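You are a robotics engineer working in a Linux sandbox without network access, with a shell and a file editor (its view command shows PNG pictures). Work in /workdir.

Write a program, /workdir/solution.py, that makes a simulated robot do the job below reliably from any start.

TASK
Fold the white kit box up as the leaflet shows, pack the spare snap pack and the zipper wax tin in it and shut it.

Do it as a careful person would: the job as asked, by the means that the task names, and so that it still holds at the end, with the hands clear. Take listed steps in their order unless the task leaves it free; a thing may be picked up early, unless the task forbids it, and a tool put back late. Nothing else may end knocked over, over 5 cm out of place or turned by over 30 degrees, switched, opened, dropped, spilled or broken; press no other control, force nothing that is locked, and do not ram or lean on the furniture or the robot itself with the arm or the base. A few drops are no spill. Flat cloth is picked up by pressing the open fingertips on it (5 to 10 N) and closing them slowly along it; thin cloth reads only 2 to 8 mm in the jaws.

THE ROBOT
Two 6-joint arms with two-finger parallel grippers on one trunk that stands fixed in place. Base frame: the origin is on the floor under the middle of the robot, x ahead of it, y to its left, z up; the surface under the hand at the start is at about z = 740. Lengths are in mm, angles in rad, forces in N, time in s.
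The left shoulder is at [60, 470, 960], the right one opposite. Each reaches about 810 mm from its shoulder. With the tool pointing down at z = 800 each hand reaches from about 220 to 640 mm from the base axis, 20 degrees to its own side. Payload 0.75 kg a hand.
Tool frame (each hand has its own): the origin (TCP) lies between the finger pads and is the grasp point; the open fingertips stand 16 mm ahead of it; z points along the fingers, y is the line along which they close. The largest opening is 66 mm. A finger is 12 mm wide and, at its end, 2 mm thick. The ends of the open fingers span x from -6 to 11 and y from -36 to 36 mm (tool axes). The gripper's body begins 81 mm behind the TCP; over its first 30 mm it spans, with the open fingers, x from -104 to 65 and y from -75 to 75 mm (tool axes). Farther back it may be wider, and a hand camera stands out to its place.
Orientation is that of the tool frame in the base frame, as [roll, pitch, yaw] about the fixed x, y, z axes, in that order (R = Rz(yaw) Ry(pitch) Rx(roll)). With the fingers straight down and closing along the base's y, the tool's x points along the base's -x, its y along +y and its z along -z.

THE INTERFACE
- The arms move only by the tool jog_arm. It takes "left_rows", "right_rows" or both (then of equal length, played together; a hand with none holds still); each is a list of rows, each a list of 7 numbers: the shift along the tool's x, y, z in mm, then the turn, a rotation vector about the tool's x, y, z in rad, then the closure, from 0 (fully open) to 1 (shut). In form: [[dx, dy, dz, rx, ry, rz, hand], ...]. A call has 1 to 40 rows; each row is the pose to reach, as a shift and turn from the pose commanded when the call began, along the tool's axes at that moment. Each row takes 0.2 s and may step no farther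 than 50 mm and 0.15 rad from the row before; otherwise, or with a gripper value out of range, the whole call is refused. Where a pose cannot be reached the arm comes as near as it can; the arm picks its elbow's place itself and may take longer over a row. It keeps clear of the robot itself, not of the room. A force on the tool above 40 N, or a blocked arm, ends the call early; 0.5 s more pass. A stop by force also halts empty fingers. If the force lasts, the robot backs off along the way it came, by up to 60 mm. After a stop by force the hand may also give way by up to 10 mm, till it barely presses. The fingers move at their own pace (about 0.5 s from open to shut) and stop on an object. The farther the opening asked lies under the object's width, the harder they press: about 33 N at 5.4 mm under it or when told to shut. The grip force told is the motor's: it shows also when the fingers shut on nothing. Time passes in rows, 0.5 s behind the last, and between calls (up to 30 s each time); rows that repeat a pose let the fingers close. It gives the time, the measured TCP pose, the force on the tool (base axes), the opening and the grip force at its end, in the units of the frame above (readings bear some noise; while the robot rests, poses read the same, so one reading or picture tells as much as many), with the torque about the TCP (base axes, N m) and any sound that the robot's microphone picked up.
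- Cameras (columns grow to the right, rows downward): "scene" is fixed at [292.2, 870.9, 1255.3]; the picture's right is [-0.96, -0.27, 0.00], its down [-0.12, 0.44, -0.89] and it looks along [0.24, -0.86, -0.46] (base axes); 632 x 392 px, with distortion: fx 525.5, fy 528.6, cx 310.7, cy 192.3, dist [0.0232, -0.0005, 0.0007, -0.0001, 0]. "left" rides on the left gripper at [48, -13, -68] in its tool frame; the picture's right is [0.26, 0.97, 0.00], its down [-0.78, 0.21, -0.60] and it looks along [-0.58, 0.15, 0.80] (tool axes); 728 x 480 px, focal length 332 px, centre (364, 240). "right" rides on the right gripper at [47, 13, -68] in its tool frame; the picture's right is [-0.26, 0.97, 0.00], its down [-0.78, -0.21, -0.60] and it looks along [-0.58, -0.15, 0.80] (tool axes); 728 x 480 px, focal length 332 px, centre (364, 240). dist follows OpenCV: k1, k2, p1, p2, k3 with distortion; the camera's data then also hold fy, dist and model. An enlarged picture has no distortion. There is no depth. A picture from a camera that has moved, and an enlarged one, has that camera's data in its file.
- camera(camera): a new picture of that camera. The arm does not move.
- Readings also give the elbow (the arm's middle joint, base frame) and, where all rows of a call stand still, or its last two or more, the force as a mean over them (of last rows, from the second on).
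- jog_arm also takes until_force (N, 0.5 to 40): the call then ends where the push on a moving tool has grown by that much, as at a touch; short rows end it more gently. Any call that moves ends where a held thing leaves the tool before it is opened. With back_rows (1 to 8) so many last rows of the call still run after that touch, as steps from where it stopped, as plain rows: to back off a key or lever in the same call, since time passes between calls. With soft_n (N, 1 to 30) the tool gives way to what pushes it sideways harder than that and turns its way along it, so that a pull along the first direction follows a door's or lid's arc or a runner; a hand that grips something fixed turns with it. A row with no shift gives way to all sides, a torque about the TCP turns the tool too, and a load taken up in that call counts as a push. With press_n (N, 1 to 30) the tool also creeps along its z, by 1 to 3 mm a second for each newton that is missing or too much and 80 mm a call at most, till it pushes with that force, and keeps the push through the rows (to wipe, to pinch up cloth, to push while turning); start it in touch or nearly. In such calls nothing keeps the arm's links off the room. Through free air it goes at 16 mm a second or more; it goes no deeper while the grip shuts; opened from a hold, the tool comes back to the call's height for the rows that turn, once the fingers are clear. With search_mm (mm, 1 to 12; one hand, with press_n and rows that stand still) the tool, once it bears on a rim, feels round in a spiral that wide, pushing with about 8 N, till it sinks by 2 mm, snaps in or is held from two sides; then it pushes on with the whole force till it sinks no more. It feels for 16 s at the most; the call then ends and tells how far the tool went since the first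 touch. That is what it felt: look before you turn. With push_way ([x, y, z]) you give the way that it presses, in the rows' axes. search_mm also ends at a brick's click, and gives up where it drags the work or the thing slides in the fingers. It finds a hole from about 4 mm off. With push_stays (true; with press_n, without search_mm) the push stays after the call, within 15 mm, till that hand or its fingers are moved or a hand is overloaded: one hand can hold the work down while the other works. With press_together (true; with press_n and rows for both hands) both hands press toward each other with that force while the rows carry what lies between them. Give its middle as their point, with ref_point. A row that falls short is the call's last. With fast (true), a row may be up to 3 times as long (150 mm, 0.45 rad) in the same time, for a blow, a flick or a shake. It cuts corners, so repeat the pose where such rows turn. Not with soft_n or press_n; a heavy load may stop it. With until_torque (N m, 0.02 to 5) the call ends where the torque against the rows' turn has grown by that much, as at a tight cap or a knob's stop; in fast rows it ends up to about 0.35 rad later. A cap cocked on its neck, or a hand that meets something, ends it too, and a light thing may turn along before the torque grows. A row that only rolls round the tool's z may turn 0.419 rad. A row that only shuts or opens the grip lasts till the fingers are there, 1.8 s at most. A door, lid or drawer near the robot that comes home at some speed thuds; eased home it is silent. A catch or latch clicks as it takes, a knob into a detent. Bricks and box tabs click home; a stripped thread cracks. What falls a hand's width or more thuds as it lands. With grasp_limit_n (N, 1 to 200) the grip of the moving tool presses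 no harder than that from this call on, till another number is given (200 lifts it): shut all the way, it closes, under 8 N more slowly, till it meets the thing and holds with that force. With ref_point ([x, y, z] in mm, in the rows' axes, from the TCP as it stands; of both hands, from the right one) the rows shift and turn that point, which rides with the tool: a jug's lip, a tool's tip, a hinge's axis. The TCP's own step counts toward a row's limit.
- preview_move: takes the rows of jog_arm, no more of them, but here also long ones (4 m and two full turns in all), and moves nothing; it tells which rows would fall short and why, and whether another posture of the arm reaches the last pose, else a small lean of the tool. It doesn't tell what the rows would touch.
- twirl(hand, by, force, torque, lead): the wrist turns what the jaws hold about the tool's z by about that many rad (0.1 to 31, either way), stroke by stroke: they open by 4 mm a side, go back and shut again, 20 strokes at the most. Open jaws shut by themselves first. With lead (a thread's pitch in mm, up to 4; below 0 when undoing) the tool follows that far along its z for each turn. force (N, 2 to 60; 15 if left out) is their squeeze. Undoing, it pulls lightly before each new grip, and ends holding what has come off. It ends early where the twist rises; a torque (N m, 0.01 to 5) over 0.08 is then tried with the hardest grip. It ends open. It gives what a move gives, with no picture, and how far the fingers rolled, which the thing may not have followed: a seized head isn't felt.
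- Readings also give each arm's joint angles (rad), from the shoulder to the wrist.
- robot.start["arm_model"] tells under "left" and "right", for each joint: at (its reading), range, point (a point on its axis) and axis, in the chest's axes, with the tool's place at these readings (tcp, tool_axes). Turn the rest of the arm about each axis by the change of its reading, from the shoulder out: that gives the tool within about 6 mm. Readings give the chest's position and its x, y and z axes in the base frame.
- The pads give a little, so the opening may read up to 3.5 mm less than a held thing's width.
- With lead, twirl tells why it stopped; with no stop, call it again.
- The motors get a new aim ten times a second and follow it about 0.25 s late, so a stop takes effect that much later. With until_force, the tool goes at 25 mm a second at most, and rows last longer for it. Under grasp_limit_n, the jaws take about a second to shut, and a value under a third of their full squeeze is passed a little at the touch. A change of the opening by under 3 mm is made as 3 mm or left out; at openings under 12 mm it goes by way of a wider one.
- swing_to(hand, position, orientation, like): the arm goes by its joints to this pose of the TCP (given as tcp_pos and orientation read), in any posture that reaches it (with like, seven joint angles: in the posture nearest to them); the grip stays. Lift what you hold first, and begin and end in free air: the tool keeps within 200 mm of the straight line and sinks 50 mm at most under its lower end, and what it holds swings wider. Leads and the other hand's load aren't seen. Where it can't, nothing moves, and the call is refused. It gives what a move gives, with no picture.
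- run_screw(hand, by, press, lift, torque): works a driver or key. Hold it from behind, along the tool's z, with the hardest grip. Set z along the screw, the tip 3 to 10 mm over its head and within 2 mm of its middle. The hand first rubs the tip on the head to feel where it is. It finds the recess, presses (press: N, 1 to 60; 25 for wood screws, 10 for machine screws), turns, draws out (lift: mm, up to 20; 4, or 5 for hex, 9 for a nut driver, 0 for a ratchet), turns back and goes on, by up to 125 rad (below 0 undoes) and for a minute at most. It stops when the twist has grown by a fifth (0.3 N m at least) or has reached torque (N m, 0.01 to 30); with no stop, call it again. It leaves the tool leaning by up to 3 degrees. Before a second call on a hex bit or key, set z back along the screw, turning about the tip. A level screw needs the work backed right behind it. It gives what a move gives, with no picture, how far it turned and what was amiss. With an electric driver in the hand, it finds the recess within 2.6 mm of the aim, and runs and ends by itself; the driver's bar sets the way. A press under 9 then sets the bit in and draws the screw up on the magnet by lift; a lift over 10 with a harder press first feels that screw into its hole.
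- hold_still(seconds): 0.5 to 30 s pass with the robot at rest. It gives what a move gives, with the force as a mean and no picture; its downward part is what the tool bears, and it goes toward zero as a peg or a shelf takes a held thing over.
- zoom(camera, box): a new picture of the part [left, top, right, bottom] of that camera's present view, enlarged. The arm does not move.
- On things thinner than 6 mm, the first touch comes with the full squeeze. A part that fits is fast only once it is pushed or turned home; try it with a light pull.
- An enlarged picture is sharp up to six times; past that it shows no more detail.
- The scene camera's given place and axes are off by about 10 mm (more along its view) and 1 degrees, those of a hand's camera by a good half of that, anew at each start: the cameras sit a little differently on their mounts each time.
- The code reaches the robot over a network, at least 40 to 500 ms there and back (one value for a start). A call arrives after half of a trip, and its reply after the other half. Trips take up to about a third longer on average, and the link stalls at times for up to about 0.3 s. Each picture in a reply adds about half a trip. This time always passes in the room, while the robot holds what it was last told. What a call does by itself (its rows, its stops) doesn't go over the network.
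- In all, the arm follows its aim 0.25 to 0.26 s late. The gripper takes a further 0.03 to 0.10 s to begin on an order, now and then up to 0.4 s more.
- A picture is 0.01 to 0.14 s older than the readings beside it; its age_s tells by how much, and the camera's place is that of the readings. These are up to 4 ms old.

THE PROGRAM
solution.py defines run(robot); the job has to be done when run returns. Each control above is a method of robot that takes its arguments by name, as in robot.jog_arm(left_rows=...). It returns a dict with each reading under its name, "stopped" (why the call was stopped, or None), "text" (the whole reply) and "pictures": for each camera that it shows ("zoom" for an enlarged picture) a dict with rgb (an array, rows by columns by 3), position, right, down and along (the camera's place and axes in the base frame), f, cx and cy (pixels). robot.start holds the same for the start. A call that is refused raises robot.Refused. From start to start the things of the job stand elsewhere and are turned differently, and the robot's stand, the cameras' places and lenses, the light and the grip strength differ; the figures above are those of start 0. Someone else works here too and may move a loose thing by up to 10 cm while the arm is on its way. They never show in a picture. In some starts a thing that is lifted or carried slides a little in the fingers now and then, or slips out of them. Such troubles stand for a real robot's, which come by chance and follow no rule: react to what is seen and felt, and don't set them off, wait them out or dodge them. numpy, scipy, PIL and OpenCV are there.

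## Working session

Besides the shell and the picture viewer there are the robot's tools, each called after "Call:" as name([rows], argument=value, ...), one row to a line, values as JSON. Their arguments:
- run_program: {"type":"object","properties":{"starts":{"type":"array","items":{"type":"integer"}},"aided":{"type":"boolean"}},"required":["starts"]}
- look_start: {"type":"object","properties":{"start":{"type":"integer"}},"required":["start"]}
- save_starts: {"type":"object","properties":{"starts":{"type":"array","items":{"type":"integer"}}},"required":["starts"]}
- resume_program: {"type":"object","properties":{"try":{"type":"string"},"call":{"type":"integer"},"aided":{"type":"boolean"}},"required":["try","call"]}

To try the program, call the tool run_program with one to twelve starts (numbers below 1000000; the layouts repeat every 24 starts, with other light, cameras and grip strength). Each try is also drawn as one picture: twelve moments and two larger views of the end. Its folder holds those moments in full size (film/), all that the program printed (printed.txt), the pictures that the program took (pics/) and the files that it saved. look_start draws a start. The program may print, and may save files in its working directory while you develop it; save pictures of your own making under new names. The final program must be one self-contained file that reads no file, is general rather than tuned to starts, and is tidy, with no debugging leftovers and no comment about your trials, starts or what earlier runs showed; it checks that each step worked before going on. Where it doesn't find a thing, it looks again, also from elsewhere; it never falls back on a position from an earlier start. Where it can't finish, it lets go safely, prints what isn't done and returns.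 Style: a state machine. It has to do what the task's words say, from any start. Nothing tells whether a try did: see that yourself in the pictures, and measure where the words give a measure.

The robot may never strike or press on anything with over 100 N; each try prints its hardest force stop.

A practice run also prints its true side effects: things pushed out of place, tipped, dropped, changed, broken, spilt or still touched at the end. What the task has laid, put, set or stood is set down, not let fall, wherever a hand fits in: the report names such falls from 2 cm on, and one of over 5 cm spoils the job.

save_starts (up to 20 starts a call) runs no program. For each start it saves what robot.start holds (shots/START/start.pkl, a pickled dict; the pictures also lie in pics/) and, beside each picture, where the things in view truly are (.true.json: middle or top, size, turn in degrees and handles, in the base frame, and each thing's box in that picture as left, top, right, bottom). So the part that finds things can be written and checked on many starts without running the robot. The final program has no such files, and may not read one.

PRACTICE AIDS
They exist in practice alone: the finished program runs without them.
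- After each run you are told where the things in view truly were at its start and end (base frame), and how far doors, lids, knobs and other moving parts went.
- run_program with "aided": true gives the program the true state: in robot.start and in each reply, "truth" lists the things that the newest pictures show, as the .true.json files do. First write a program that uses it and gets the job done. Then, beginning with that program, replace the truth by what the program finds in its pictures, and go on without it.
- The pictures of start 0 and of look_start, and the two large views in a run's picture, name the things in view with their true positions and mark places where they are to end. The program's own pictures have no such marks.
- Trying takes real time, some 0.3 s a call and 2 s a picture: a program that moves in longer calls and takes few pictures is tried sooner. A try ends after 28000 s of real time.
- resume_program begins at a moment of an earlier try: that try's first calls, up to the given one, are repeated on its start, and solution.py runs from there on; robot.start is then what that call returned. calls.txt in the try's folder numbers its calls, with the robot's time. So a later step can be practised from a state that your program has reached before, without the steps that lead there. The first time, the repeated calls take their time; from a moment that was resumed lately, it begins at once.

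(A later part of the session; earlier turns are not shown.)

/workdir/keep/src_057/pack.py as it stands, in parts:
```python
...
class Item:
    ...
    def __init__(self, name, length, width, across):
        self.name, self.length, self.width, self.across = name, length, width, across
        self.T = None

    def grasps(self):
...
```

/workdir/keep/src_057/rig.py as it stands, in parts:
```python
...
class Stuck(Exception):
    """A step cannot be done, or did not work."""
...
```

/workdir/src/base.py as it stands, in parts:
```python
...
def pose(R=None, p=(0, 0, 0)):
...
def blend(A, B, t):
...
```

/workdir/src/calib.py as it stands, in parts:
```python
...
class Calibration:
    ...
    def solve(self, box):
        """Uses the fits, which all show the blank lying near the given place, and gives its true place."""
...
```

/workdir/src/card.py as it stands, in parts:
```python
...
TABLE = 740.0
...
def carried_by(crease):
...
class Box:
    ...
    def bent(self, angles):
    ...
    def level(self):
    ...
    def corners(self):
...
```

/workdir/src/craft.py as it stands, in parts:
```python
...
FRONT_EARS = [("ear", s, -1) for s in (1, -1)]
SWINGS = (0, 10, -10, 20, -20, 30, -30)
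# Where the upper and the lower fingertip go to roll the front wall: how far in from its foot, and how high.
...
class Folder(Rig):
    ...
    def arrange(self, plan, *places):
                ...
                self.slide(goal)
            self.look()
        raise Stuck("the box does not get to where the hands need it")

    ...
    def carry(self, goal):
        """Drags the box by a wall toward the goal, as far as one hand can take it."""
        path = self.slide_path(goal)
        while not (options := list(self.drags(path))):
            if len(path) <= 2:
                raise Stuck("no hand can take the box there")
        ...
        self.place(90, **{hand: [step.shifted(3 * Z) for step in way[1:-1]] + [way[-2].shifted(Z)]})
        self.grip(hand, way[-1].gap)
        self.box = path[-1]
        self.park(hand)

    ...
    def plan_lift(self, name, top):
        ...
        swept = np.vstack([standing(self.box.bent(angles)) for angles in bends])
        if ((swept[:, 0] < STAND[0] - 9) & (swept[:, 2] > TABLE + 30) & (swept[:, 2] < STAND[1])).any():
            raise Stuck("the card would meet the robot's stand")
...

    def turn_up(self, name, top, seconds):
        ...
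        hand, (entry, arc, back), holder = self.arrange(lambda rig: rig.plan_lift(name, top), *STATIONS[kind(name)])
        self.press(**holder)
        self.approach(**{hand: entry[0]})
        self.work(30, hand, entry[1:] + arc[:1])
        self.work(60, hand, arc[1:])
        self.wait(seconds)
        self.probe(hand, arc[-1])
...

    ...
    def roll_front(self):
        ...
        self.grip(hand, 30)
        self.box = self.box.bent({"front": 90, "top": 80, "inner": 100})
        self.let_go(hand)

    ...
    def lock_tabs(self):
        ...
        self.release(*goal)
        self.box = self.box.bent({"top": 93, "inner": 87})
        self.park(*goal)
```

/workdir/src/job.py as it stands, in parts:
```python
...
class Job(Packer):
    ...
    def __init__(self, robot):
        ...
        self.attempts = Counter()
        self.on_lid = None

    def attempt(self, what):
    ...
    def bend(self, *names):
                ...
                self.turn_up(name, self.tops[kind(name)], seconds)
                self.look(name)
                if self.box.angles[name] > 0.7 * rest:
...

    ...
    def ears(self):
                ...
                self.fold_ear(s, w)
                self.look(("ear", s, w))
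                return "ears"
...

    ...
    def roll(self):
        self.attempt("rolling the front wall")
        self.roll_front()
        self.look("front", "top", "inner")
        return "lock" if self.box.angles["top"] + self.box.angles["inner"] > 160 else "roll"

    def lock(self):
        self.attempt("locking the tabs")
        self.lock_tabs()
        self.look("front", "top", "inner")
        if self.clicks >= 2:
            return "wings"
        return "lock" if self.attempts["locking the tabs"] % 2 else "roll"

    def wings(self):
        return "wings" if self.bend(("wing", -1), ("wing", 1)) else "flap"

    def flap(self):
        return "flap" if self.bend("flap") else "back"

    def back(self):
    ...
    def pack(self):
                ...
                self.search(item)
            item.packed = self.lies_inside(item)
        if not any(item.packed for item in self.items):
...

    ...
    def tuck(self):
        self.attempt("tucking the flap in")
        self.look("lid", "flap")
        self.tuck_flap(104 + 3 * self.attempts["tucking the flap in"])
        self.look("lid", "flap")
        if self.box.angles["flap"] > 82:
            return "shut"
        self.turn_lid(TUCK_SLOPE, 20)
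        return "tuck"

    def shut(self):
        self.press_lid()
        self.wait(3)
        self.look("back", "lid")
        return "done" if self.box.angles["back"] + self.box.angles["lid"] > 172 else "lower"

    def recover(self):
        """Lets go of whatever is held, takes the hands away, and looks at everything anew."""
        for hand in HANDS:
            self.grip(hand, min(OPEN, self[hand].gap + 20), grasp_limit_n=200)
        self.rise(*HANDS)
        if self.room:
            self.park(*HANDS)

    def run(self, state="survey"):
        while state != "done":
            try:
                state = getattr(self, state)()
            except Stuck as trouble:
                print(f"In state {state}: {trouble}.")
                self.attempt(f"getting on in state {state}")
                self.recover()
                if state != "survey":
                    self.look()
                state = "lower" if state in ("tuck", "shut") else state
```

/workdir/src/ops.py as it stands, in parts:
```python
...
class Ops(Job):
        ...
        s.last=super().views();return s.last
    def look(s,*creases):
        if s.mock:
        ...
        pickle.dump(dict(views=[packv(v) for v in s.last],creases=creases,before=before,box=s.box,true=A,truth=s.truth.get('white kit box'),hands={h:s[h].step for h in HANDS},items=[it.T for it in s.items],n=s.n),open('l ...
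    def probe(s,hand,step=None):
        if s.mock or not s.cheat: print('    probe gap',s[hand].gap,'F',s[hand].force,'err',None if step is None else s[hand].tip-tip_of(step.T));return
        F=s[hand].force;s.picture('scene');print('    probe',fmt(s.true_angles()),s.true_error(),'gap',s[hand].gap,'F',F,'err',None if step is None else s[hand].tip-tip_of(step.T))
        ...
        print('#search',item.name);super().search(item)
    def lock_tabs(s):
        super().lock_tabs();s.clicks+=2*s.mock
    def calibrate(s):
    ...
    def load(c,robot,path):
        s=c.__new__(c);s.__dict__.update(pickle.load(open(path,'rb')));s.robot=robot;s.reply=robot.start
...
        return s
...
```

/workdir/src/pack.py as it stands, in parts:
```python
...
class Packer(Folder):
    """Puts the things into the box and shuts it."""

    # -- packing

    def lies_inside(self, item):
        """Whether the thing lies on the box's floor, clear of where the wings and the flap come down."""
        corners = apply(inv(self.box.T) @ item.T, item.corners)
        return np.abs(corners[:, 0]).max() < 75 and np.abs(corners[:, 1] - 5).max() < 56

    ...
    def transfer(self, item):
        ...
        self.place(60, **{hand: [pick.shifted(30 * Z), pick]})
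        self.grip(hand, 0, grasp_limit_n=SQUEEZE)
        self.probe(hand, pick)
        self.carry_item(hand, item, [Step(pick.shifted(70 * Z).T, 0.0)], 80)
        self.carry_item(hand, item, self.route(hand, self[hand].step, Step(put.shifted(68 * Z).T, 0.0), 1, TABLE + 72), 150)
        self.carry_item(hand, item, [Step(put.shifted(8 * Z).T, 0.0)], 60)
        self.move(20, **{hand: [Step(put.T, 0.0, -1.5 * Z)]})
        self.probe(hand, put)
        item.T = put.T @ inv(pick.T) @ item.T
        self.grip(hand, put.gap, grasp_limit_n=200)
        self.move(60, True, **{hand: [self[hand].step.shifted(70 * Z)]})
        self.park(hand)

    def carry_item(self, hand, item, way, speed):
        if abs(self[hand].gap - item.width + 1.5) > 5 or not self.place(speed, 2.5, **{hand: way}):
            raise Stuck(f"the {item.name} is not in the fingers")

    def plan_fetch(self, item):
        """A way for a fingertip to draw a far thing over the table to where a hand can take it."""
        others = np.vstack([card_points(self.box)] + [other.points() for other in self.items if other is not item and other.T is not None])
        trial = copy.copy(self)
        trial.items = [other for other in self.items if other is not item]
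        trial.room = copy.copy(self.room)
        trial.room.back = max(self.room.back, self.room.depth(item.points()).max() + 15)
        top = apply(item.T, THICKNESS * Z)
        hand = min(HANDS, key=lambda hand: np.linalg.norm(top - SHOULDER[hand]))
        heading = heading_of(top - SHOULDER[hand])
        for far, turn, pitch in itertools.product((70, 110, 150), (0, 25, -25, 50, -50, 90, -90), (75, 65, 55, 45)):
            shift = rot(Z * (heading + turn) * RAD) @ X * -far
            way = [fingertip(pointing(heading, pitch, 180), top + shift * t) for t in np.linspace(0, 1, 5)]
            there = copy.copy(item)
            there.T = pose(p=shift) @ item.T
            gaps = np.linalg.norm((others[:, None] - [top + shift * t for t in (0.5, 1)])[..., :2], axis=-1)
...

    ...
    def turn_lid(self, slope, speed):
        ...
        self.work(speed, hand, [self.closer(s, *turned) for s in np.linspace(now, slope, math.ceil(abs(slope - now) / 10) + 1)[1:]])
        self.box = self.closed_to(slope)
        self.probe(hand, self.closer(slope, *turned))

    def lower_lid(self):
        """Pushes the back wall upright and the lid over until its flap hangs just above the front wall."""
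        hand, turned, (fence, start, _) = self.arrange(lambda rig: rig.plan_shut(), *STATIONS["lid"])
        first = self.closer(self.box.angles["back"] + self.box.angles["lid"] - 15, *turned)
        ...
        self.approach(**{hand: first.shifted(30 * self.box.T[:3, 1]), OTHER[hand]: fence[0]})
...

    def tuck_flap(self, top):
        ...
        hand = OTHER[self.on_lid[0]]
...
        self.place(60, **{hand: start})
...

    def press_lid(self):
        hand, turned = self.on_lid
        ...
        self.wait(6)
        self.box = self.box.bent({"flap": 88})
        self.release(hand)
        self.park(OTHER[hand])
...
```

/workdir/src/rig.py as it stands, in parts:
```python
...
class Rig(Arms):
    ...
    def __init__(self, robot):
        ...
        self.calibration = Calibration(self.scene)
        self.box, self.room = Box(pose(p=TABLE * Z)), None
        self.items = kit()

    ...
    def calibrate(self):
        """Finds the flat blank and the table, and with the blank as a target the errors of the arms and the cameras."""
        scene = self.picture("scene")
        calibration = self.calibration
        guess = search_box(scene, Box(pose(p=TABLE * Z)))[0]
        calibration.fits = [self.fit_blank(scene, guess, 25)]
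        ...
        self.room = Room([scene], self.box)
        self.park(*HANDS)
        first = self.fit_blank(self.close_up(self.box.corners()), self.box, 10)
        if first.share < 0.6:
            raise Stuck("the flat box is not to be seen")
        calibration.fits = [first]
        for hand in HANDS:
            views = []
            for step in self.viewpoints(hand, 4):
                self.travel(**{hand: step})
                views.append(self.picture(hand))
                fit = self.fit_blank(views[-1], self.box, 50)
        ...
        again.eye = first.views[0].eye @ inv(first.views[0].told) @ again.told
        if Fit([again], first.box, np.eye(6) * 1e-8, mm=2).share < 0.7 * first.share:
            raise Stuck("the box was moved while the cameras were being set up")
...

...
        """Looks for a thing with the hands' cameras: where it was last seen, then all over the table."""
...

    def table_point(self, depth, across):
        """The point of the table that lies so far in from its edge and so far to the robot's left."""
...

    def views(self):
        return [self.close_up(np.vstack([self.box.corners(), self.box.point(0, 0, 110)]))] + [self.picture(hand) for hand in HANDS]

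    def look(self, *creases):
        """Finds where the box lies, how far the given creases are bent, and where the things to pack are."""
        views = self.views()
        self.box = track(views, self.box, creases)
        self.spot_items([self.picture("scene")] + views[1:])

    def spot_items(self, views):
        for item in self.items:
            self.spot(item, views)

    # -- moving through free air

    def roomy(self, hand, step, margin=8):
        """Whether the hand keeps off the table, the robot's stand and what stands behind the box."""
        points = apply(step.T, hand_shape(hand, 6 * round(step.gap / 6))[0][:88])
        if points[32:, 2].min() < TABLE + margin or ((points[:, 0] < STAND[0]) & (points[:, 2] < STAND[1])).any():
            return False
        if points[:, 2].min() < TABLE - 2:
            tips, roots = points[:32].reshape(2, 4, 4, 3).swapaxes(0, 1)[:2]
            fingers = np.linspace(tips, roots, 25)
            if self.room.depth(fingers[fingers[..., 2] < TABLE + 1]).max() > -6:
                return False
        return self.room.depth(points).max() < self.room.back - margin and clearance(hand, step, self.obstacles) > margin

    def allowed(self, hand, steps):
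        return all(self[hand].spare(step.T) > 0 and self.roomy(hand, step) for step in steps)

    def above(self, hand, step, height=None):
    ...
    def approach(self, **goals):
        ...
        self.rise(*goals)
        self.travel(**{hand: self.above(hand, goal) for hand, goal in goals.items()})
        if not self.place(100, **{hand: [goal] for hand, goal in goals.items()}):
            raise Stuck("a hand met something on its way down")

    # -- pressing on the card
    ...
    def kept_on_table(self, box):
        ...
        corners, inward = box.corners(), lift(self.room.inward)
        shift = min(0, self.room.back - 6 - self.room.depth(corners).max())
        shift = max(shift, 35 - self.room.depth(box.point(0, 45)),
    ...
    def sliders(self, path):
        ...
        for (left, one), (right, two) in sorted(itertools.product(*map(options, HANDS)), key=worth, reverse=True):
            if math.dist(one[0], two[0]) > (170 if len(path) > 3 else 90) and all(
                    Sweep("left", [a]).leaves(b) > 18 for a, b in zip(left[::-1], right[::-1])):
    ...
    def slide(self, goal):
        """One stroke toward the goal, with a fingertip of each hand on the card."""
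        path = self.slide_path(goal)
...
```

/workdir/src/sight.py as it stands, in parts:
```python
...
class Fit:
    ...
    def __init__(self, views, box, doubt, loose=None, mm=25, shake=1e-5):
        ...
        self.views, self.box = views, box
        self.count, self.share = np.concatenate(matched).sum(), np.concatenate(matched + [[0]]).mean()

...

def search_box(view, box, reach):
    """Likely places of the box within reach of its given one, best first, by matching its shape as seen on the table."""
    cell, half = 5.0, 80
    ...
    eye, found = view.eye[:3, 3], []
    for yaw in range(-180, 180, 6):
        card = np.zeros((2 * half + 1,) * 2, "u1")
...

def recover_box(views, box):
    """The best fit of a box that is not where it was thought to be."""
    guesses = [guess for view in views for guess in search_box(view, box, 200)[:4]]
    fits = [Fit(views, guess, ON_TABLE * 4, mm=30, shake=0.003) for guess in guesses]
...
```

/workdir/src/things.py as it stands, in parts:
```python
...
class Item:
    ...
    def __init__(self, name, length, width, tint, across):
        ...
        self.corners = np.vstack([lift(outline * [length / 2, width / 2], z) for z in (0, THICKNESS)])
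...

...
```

```bash
cd /workdir; python - <<'E'
def sub(f,*pairs):
    s=open('src/'+f).read()
    for a,b in pairs:
        if isinstance(a,tuple):
            i=s.index(a[0]);j=s.index(a[1],i);s=s[:i]+b+s[j:]
        else:
            assert s.count(a)==1,(f,a,s.count(a));s=s.replace(a,b)
    open('src/'+f,'w').write(s)
open('ed.py','w').write('''def sub(f,*pairs):
    s=open('/workdir/src/'+f).read()
    for a,b in pairs:
        if isinstance(a,tuple):
            i=s.index(a[0]);j=s.index(a[1],i) if a[1] else len(s);s=s[:i]+b+s[j:]
        else:
            assert s.count(a)==1,(f,a,s.count(a));s=s.replace(a,b)
    open('/workdir/src/'+f,'w').write(s)
''')
sub('sight.py',
('''def search_box(view, box, reach):
    """Likely places of the box within reach of its given one, best first, by matching its shape as seen on the table."""''','''def search_box(view, box, reach, turn):
    """Likely places of the box, up to reach mm and turn degrees from its given one, by its shape as seen on the table."""'''),
("for yaw in range(-180, 180, 6):","for yaw in box.yaw + np.arange(-turn, turn, 6):"),
('''def recover_box(views, box):
    """The best fit of a box that is not where it was thought to be."""
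    guesses = [guess for view in views for guess in search_box(view, box, 200)[:4]]''','''def find_again(views, box):
    """The best fit of a box that is not where it was thought to be."""
    guesses = [guess for view in views for guess in search_box(view, box, 250, 85)[:3]]'''),
("self.count, self.share = np.concatenate(matched).sum(), np.concatenate(matched + [[0]]).mean()","self.count, self.expected = np.concatenate(matched).sum(), sum(map(len, matched))\n        self.share = self.count / (self.expected + 1)"))
sub('rig.py',
("self.box, self.room = Box(pose(p=TABLE * Z)), None\n","self.box, self.room = Box.at(450, 0, 0), None\n        self.unsure = []\n"),
(('        scene = self.picture("scene")\n        calibration = self.calibration','        first = self.fit_blank('),'''        self.park(*HANDS)
        calibration, views = self.calibration, [self.picture(camera) for camera in ("scene", *HANDS)]
        guesses = [guess for view in views for guess in search_box(view, self.box, 400, 180)[:2]]
        fit, guess = max(((self.fit_blank(views[0], guess, 30), guess) for guess in guesses), key=lambda pair: pair[0].count)
        if fit.share < 0.5:
            raise Stuck("the flat box is not to be seen")
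        calibration.fits = [fit]
        self.box = calibration.solve(guess)
        self.room = Room([self.picture("scene")], self.box)
'''),
('''        first = self.fit_blank(self.close_up(self.box.corners()), self.box, 10)
        if first.share < 0.6:
            raise Stuck("the flat box is not to be seen")
''','''        first = self.fit_blank(self.close_up(self.box.corners()), self.box, 10)
'''),
("        if Fit([again], first.box, np.eye(6) * 1e-8, mm=2).share < 0.7 * first.share:","        if Fit([again], first.box, np.eye(6) * 1e-8, mm=2).share < max(0.45, 0.7 * first.share):"),
(('    def search(self, item):','    def table_point('),'''    def look_around(self, last):
        """Views from the hands' cameras: of where something was last seen, and then of the whole table."""
        for target in last + [self.table_point(depth, across) for depth in (120, 270) for across in (-300, 0, 300)]:
            for hand, step in itertools.islice(self.lookouts(target), 1):
                self.travel(**{hand: step})
                view = self.picture(hand)
                self.park(hand)
                yield view

    def search(self, item):
        for view in self.look_around([] if item.T is None else [item.T[:3, 3]]):
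            self.spot(item, [view])
            if item.seen:
                return
        raise Stuck(f"the {item.name} is not to be seen")

'''),
(('    def views(self):','    def spot_items('),'''    def views(self):
        return [self.close_up(np.vstack([self.box.corners(), self.box.point(0, 0, 110)]))] + [self.picture(hand) for hand in HANDS]

    def follow(self):
        """Finds the box near where it should be, and how far the creases are bent that have been worked on."""
        views = self.views()
        fit = track(views, self.box, self.unsure)
        if fit.share > 0.45:
            self.box, self.unsure = fit.box.level(), []
            return views[1:]
        return None

    def look(self):
        """Finds the box, wherever it has got to, and the things to pack."""
        elsewhere = itertools.chain([self.picture("scene")], self.look_around([self.box.T[:3, 3]]))
        expected = self.box
        while not (views := self.follow()):
            self.box = expected
            if not (view := next(elsewhere, None)):
                raise Stuck("the box is not to be seen")
            self.box = find_again([view] + [self.picture(hand) for hand in HANDS], expected).box.level()
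        self.spot_items([self.picture("scene")] + views)

    def confirm(self):
        """Makes sure that nobody has moved the box while the hands were on their way to it."""
        fit = Fit([self.close_up(self.box.corners())], self.box, ON_TABLE, mm=8)
        if fit.expected > 80 and fit.share < 0.2:
            raise Stuck("the box is no longer where it was")

'''),
("        elsewhere = itertools.chain([self.picture(\"scene\")], self.look_around([self.box.T[:3, 3]]))\n","        scene = self.picture(\"scene\")\n        elsewhere = itertools.chain([scene], self.look_around([self.box.T[:3, 3]]))\n"),
("self.spot_items([self.picture(\"scene\")] + views)","self.spot_items([scene] + views)"),
('''            return False
        if points[:, 2].min() < TABLE - 2:''','''            return False
        if self.room is None:
            return True
        if points[:, 2].min() < TABLE - 2:'''),
('''        self.travel(**{hand: self.above(hand, goal) for hand, goal in goals.items()})
''','''        self.travel(**{hand: self.above(hand, goal) for hand, goal in goals.items()})
        if not any(self[hand].push.any() for hand in HANDS):
            self.confirm()
'''),
("self.room.back - 6 - self.room.depth(corners).max())","self.room.back - 3 - self.room.depth(corners).max())"),
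('''        path = self.slide_path(goal)
        while not (ways := self.sliders(path)):''','''        path = self.slide_path(goal)
        path.append(Box(blend(path[-2].T, path[-1].T, 1.3), goal.angles))
        while not (ways := self.sliders(path)):'''),
('''"""One stroke toward the goal, with a fingertip of each hand on the card."""''','''"""One stroke with a fingertip of each hand on the card. The card lags, so the stroke goes a little past the goal."""'''),
("(170 if len(path) > 3 else 90)","(170 if len(path) > 4 else 90)"),
)
sub('craft.py',
("STAND[0] - 9)","STAND[0] - 12)"),
('''        self.grip(hand, way[-1].gap)
        self.box = path[-1]
''','''        self.box = Box(self[hand].now @ inv(way[0].T) @ self.box.T, self.box.angles).level()
        self.grip(hand, way[-1].gap)
'''),
('''        self.press(**holder)
        self.approach(**{hand: entry[0]})
''','''        self.press(**holder)
        self.unsure = carried_by(name) if kind(name) == "side" else [name]
        self.approach(**{hand: entry[0]})
'''),
('''        self.press(**holder)
        self.approach(**{hand: way[0]})
        self.pinch(hand)
        self.work(90''','''        self.press(**holder)
        self.unsure = [("ear", s, w), ("side", s)]
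        self.approach(**{hand: way[0]})
        self.pinch(hand)
        self.work(90'''),
('''        self.press(**holder)
        self.approach(**{hand: way[0]})
        self.work(45''','''        self.press(**holder)
        self.unsure = ["front", "top", "inner"]
        self.approach(**{hand: way[0]})
        self.work(45'''),
('''        self.box = self.box.bent({"top": 93, "inner": 87})
''',''),
('''self.box.bent({"front": 90, "top": 80, "inner": 100})''','''self.box.bent(ROLLED)'''),
('''SWINGS = (''','''ROLLED = {"front": 90, "top": 85, "inner": 95}
SWINGS = ('''),
)
sub('pack.py',
('''    """Puts the things into the box and shuts it."""

''','''    """Puts the things into the box and shuts it."""

    def __init__(self, robot):
        super().__init__(robot)
        self.held = self.on_lid = None

'''),
(('        self.grip(hand, 0, grasp_limit_n=SQUEEZE)','    def plan_fetch('),'''        self.grip(hand, 0, grasp_limit_n=SQUEEZE)
        self.held, item.put = (hand, item, pick), False
        self.probe(hand, pick)
        self.carry_item([Step(pick.shifted(70 * Z).T, 0.0)], 80)
        self.set_down(put, self.confirm)
        item.put = True
        self.park(hand)

    def holds_item(self):
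        hand, item, _ = self.held
        return item.width - 7 < self[hand].gap < item.width + 4

    def carry_item(self, way, speed):
        hand, item, _ = self.held
        if not (self.holds_item() and self.place(speed, 2.5, **{hand: way}) and self.holds_item()):
            raise Stuck(f"the {item.name} is not in the fingers")

    def set_down(self, put, check=None):
        """Takes the held thing over the walls to a place, lowers it until it is borne there, and lets it go."""
        hand, item, pick = self.held
        self.carry_item(self.route(hand, self[hand].step, Step(put.shifted(68 * Z).T, 0.0), 1, TABLE + 72), 150)
        if check:
            check()
        self.carry_item([Step(put.shifted(8 * Z).T, 0.0)], 60)
        self.move(20, **{hand: [Step(put.T, 0.0, -1.5 * Z)]})
        self.probe(hand, put)
        self.grip(hand, put.gap, grasp_limit_n=200)
        self.held, item.T = None, put.T @ inv(pick.T) @ item.T
        self.move(60, True, **{hand: [self[hand].step.shifted(70 * Z)]})

'''),
('''        self.place(50, **{hand: [first], OTHER[hand]: fence[1:]})
        for slope in (90,120,TUCK_SLOPE):
            self.turn_lid(slope, 40)
        self.move(60, True, **{OTHER[hand]: fence[:1] + start})
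''','''        self.place(50, **{hand: [first], OTHER[hand]: fence[1:]})
        self.turn_lid(TUCK_SLOPE, 40)
        self.move(60, True, **{OTHER[hand]: fence[:1]})
'''),
("hand, turned, (fence, start, _) = self.arrange","hand, turned, (fence, _, _) = self.arrange"),
('''        self.box = self.closed_to(slope)
''','''        self.box, self.unsure = self.closed_to(slope), ["back", "lid", "flap"]
'''),
(('        _, start, arc = self.plan_shut(top)[2]','    def press_lid('),'''        fence, start, arc = self.plan_shut(top)[2]
        back = self.box.T[:3, 1]
        self.place(60, **{hand: start})
        self.work(25, hand, arc)
        if (lag := (tip_of(arc[-1].T) - self[hand].tip) @ back) > 4:
            self.work(25, hand, [self[hand].step.shifted(min(lag - 3, 8) * back)])
        self.probe(hand, arc[-1])
        self.turn_lid(166, 20)
        self.box = self.box.bent({"flap": 97})
        self.move(50, True, **{hand: [arc[-1].shifted(10 * Z - 45 * back), Step(fence[0].shifted(-30 * back).T, OPEN)]})

'''),
('''        self.box = self.box.bent({"flap": 88})
''','''        self.box, self.unsure = self.box.bent({"back": 88, "lid": 93, "flap": 87}), ["back", "lid"]
'''),
)
sub('things.py',("self.T, self.seen, self.packed = None, False, False","self.T = None\n        self.seen = self.put = self.packed = False"))
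sub('job.py',
("        self.on_lid = None\n","        self.interrupted = None\n"),
("self.look(name)","self.look()"),('self.look(("ear", s, w))','self.look()'),
(('        self.roll_front()','    def wings('),'''        self.roll_front()
        self.look_at_roll()
        return "lock" if self.box.angles["front"] > 80 and self.box.angles["top"] > 55 else "roll"

    def lock(self):
        self.attempt("locking the tabs")
        self.lock_tabs()
        self.look_at_roll()
        if self.clicks >= 2 and self.box.angles["front"] > 80:
            return "wings"
        return "lock" if self.attempts["locking the tabs"] % 2 else "roll"

    def look_at_roll(self):
        """The rolled wall hides its own inside, so once both tabs have clicked only its outside is looked at."""
        self.unsure = ["front"] if self.clicks >= 2 else list(ROLLED)
        self.look()

'''),
("item.packed = self.lies_inside(item)","item.packed = item.put and self.lies_inside(item)"),
(('        self.look("lid", "flap")\n        self.tuck_flap','    def shut('),'''        self.tuck_flap(104 + 3 * self.attempts["tucking the flap in"])
        self.unsure = ["flap"]
        if not self.follow():
            raise Stuck("the box has slid away")
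        if self.box.angles["flap"] > 85:
            return "shut"
        self.turn_lid(TUCK_SLOPE, 20)
        return "tuck"

'''),
('self.look("back", "lid")','self.look()'),
)
from ed import sub
sub('job.py',(('    def recover(self):',None),'''    def recover(self):
        self.back_off()
        if self.interrupted != "survey":
            self.look()
        return "lower" if self.interrupted in ("tuck", "shut") else self.interrupted

    def back_off(self):
        """Puts back a thing that is still held, lets go of the card, and takes the hands away."""
        if self.held and self.holds_item():
            self.set_down(self.held[2])
        self.held = None
        for hand in HANDS:
            self.grip(hand, min(OPEN, self[hand].gap + 20), grasp_limit_n=200)
        self.park(*HANDS)

    def run(self, state="survey"):
        while state != "done":
            try:
                state = getattr(self, state)()
            except Stuck as trouble:
                print(f"In state {state}: {trouble}.")
                self.attempt(f"getting on in state {state}")
                if state != "recover":
                    self.interrupted, state = state, "recover"
'''))
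sub('ops.py',(('    def look(s,*creases):','    def probe('),'''    def follow(s):
        if s.mock: s.unsure=[];return [1]
        before,creases=s.box,list(s.unsure)
        import rig;t0=rig.track;got=[]
        rig.track=lambda *a:(got.append(t0(*a)),got[0])[1]
        r=super().follow();rig.track=t0;A=s.true_angles()
        o='est: '+' '.join(f'{short(k)}={v:.0f}' for k,v in got[0].box.angles.items() if k in creases or abs(v-A.get(k,v))>9)+f' fit {got[0].share:.2f}'
        print(f'look #{s.n} t={s.t:.0f}',fmt(A),o,'moved',offset(s.box.T,before.T)[[0,1,5]]/[1,1,RAD],s.true_error())
        pickle.dump(dict(views=[packv(v) for v in s.last],creases=creases,before=before,box=s.box,true=A,truth=s.truth.get('white kit box'),hands={h:s[h].step for h in HANDS},items=[it.T for it in s.items],n=s.n),open('looks.pkl','ab'))
        return r
    def spot_items(s,views):
        if s.mock:
            for it in s.items:
                t=s.truth[it.name];it.seen=True
                if it.T is None: it.T=pose(rot(Z*t['yaw']*RAD),[*t['centre'][:2],TABLE])
            return
        super().spot_items(views)
        print('    items',*[None if not it.seen else (np.array(s.truth[it.name]['centre'][:2])-it.T[:2,3]).round() if it.name in s.truth else it.T[:2,3].round() for it in s.items])
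    def confirm(s):
        if s.mock: return
        import rig;F=rig.Fit;got=[]
        rig.Fit=lambda *a,**k:(got.append(F(*a,**k)),got[0])[1]
        try: super().confirm()
        finally: rig.Fit=F;f=got[0];print('    confirm',f.expected,round(f.share,2),offset(f.box.T,s.box.T)[[0,1,5]]/[1,1,RAD])
'''),
("if s.mock or not s.cheat: print(","if s.mock or not s.truth: print("),
("    def lock_tabs(s):\n        super().lock_tabs();s.clicks+=2*s.mock","    def roll_front(s):\n        super().roll_front();s.clicks+=2*s.mock"),
("for it in s.items: it.seen=getattr(it,'seen',it.T is not None)","for it in s.items: it.seen=getattr(it,'seen',it.T is not None);it.put=getattr(it,'put',it.packed)\n        s.__dict__={'unsure':[],'held':None}|s.__dict__"))
E
cat > t18.py <<'E'
from lk import *
import multiprocessing as mp
S=pickle.load(open('scenes.pkl','rb'))
def one(n):
    class R: start=pickle.load(open(f'/workdir/shots/{n}/start.pkl','rb'))
    b=Job(R);V=[View(R.start['pictures'][c],c) for c in ('scene',*HANDS)];t=time.time()
    G=[g for v in V for g in search_box(v,b.box,400,180)[:2]];F=[b.fit_blank(V[0],g,30) for g in G];k=int(np.argmax([f.count for f in F]))
    return f"{n}:{k} {F[k].share:.2f} {np.linalg.norm(G[k].T[:2,3]-S[n][1][:2,3]):.0f} ({time.time()-t:.0f}s)"
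with mp.Pool(2) as p: print(*p.imap(one,range(24)),sep=' | ')
E
python t18.py; sed -i 's/go(robot,.*)/go(robot)/' solution.py; ./mockall.sh 15 1
```

```text
0:0 0.97 14 (1s) | 1:0 0.96 4 (1s) | 2:0 1.00 20 (1s) | 3:0 1.00 11 (1s) | 4:0 0.92 16 (1s) | 5:0 0.99 19 (1s) | 6:0 0.99 22 (1s) | 7:0 1.00 28 (1s) | 8:0 0.97 19 (1s) | 9:0 0.99 50 (1s) | 10:0 0.97 27 (1s) | 11:0 0.99 27 (1s) | 12:0 0.99 5 (1s) | 13:0 0.91 24 (1s) | 14:2 0.91 2 (1s) | 15:0 0.99 29 (1s) | 16:0 0.95 30 (1s) | 17:0 0.96 29 (1s) | 18:0 0.99 23 (1s) | 19:0 1.00 47 (1s) | 20:0 0.99 34 (1s) | 21:0 0.98 19 (1s) | 22:0 0.99 22 (1s) | 23:2 0.98 6 (1s)
slide [313 50 ] -90 carry [317 1  20 ] -8 carry [441 1   0 ] 90 carry [383 3 -50 ] 20 END done 15 ok 334 calls 784 s; cpu 14
slide [304 3  50 ] -90 carry [312 9  20 ] -8 carry [437 0 ] 90 carry [379 2 -50 ] 20 END done 1 ok 333 calls 769 s; cpu 14
```

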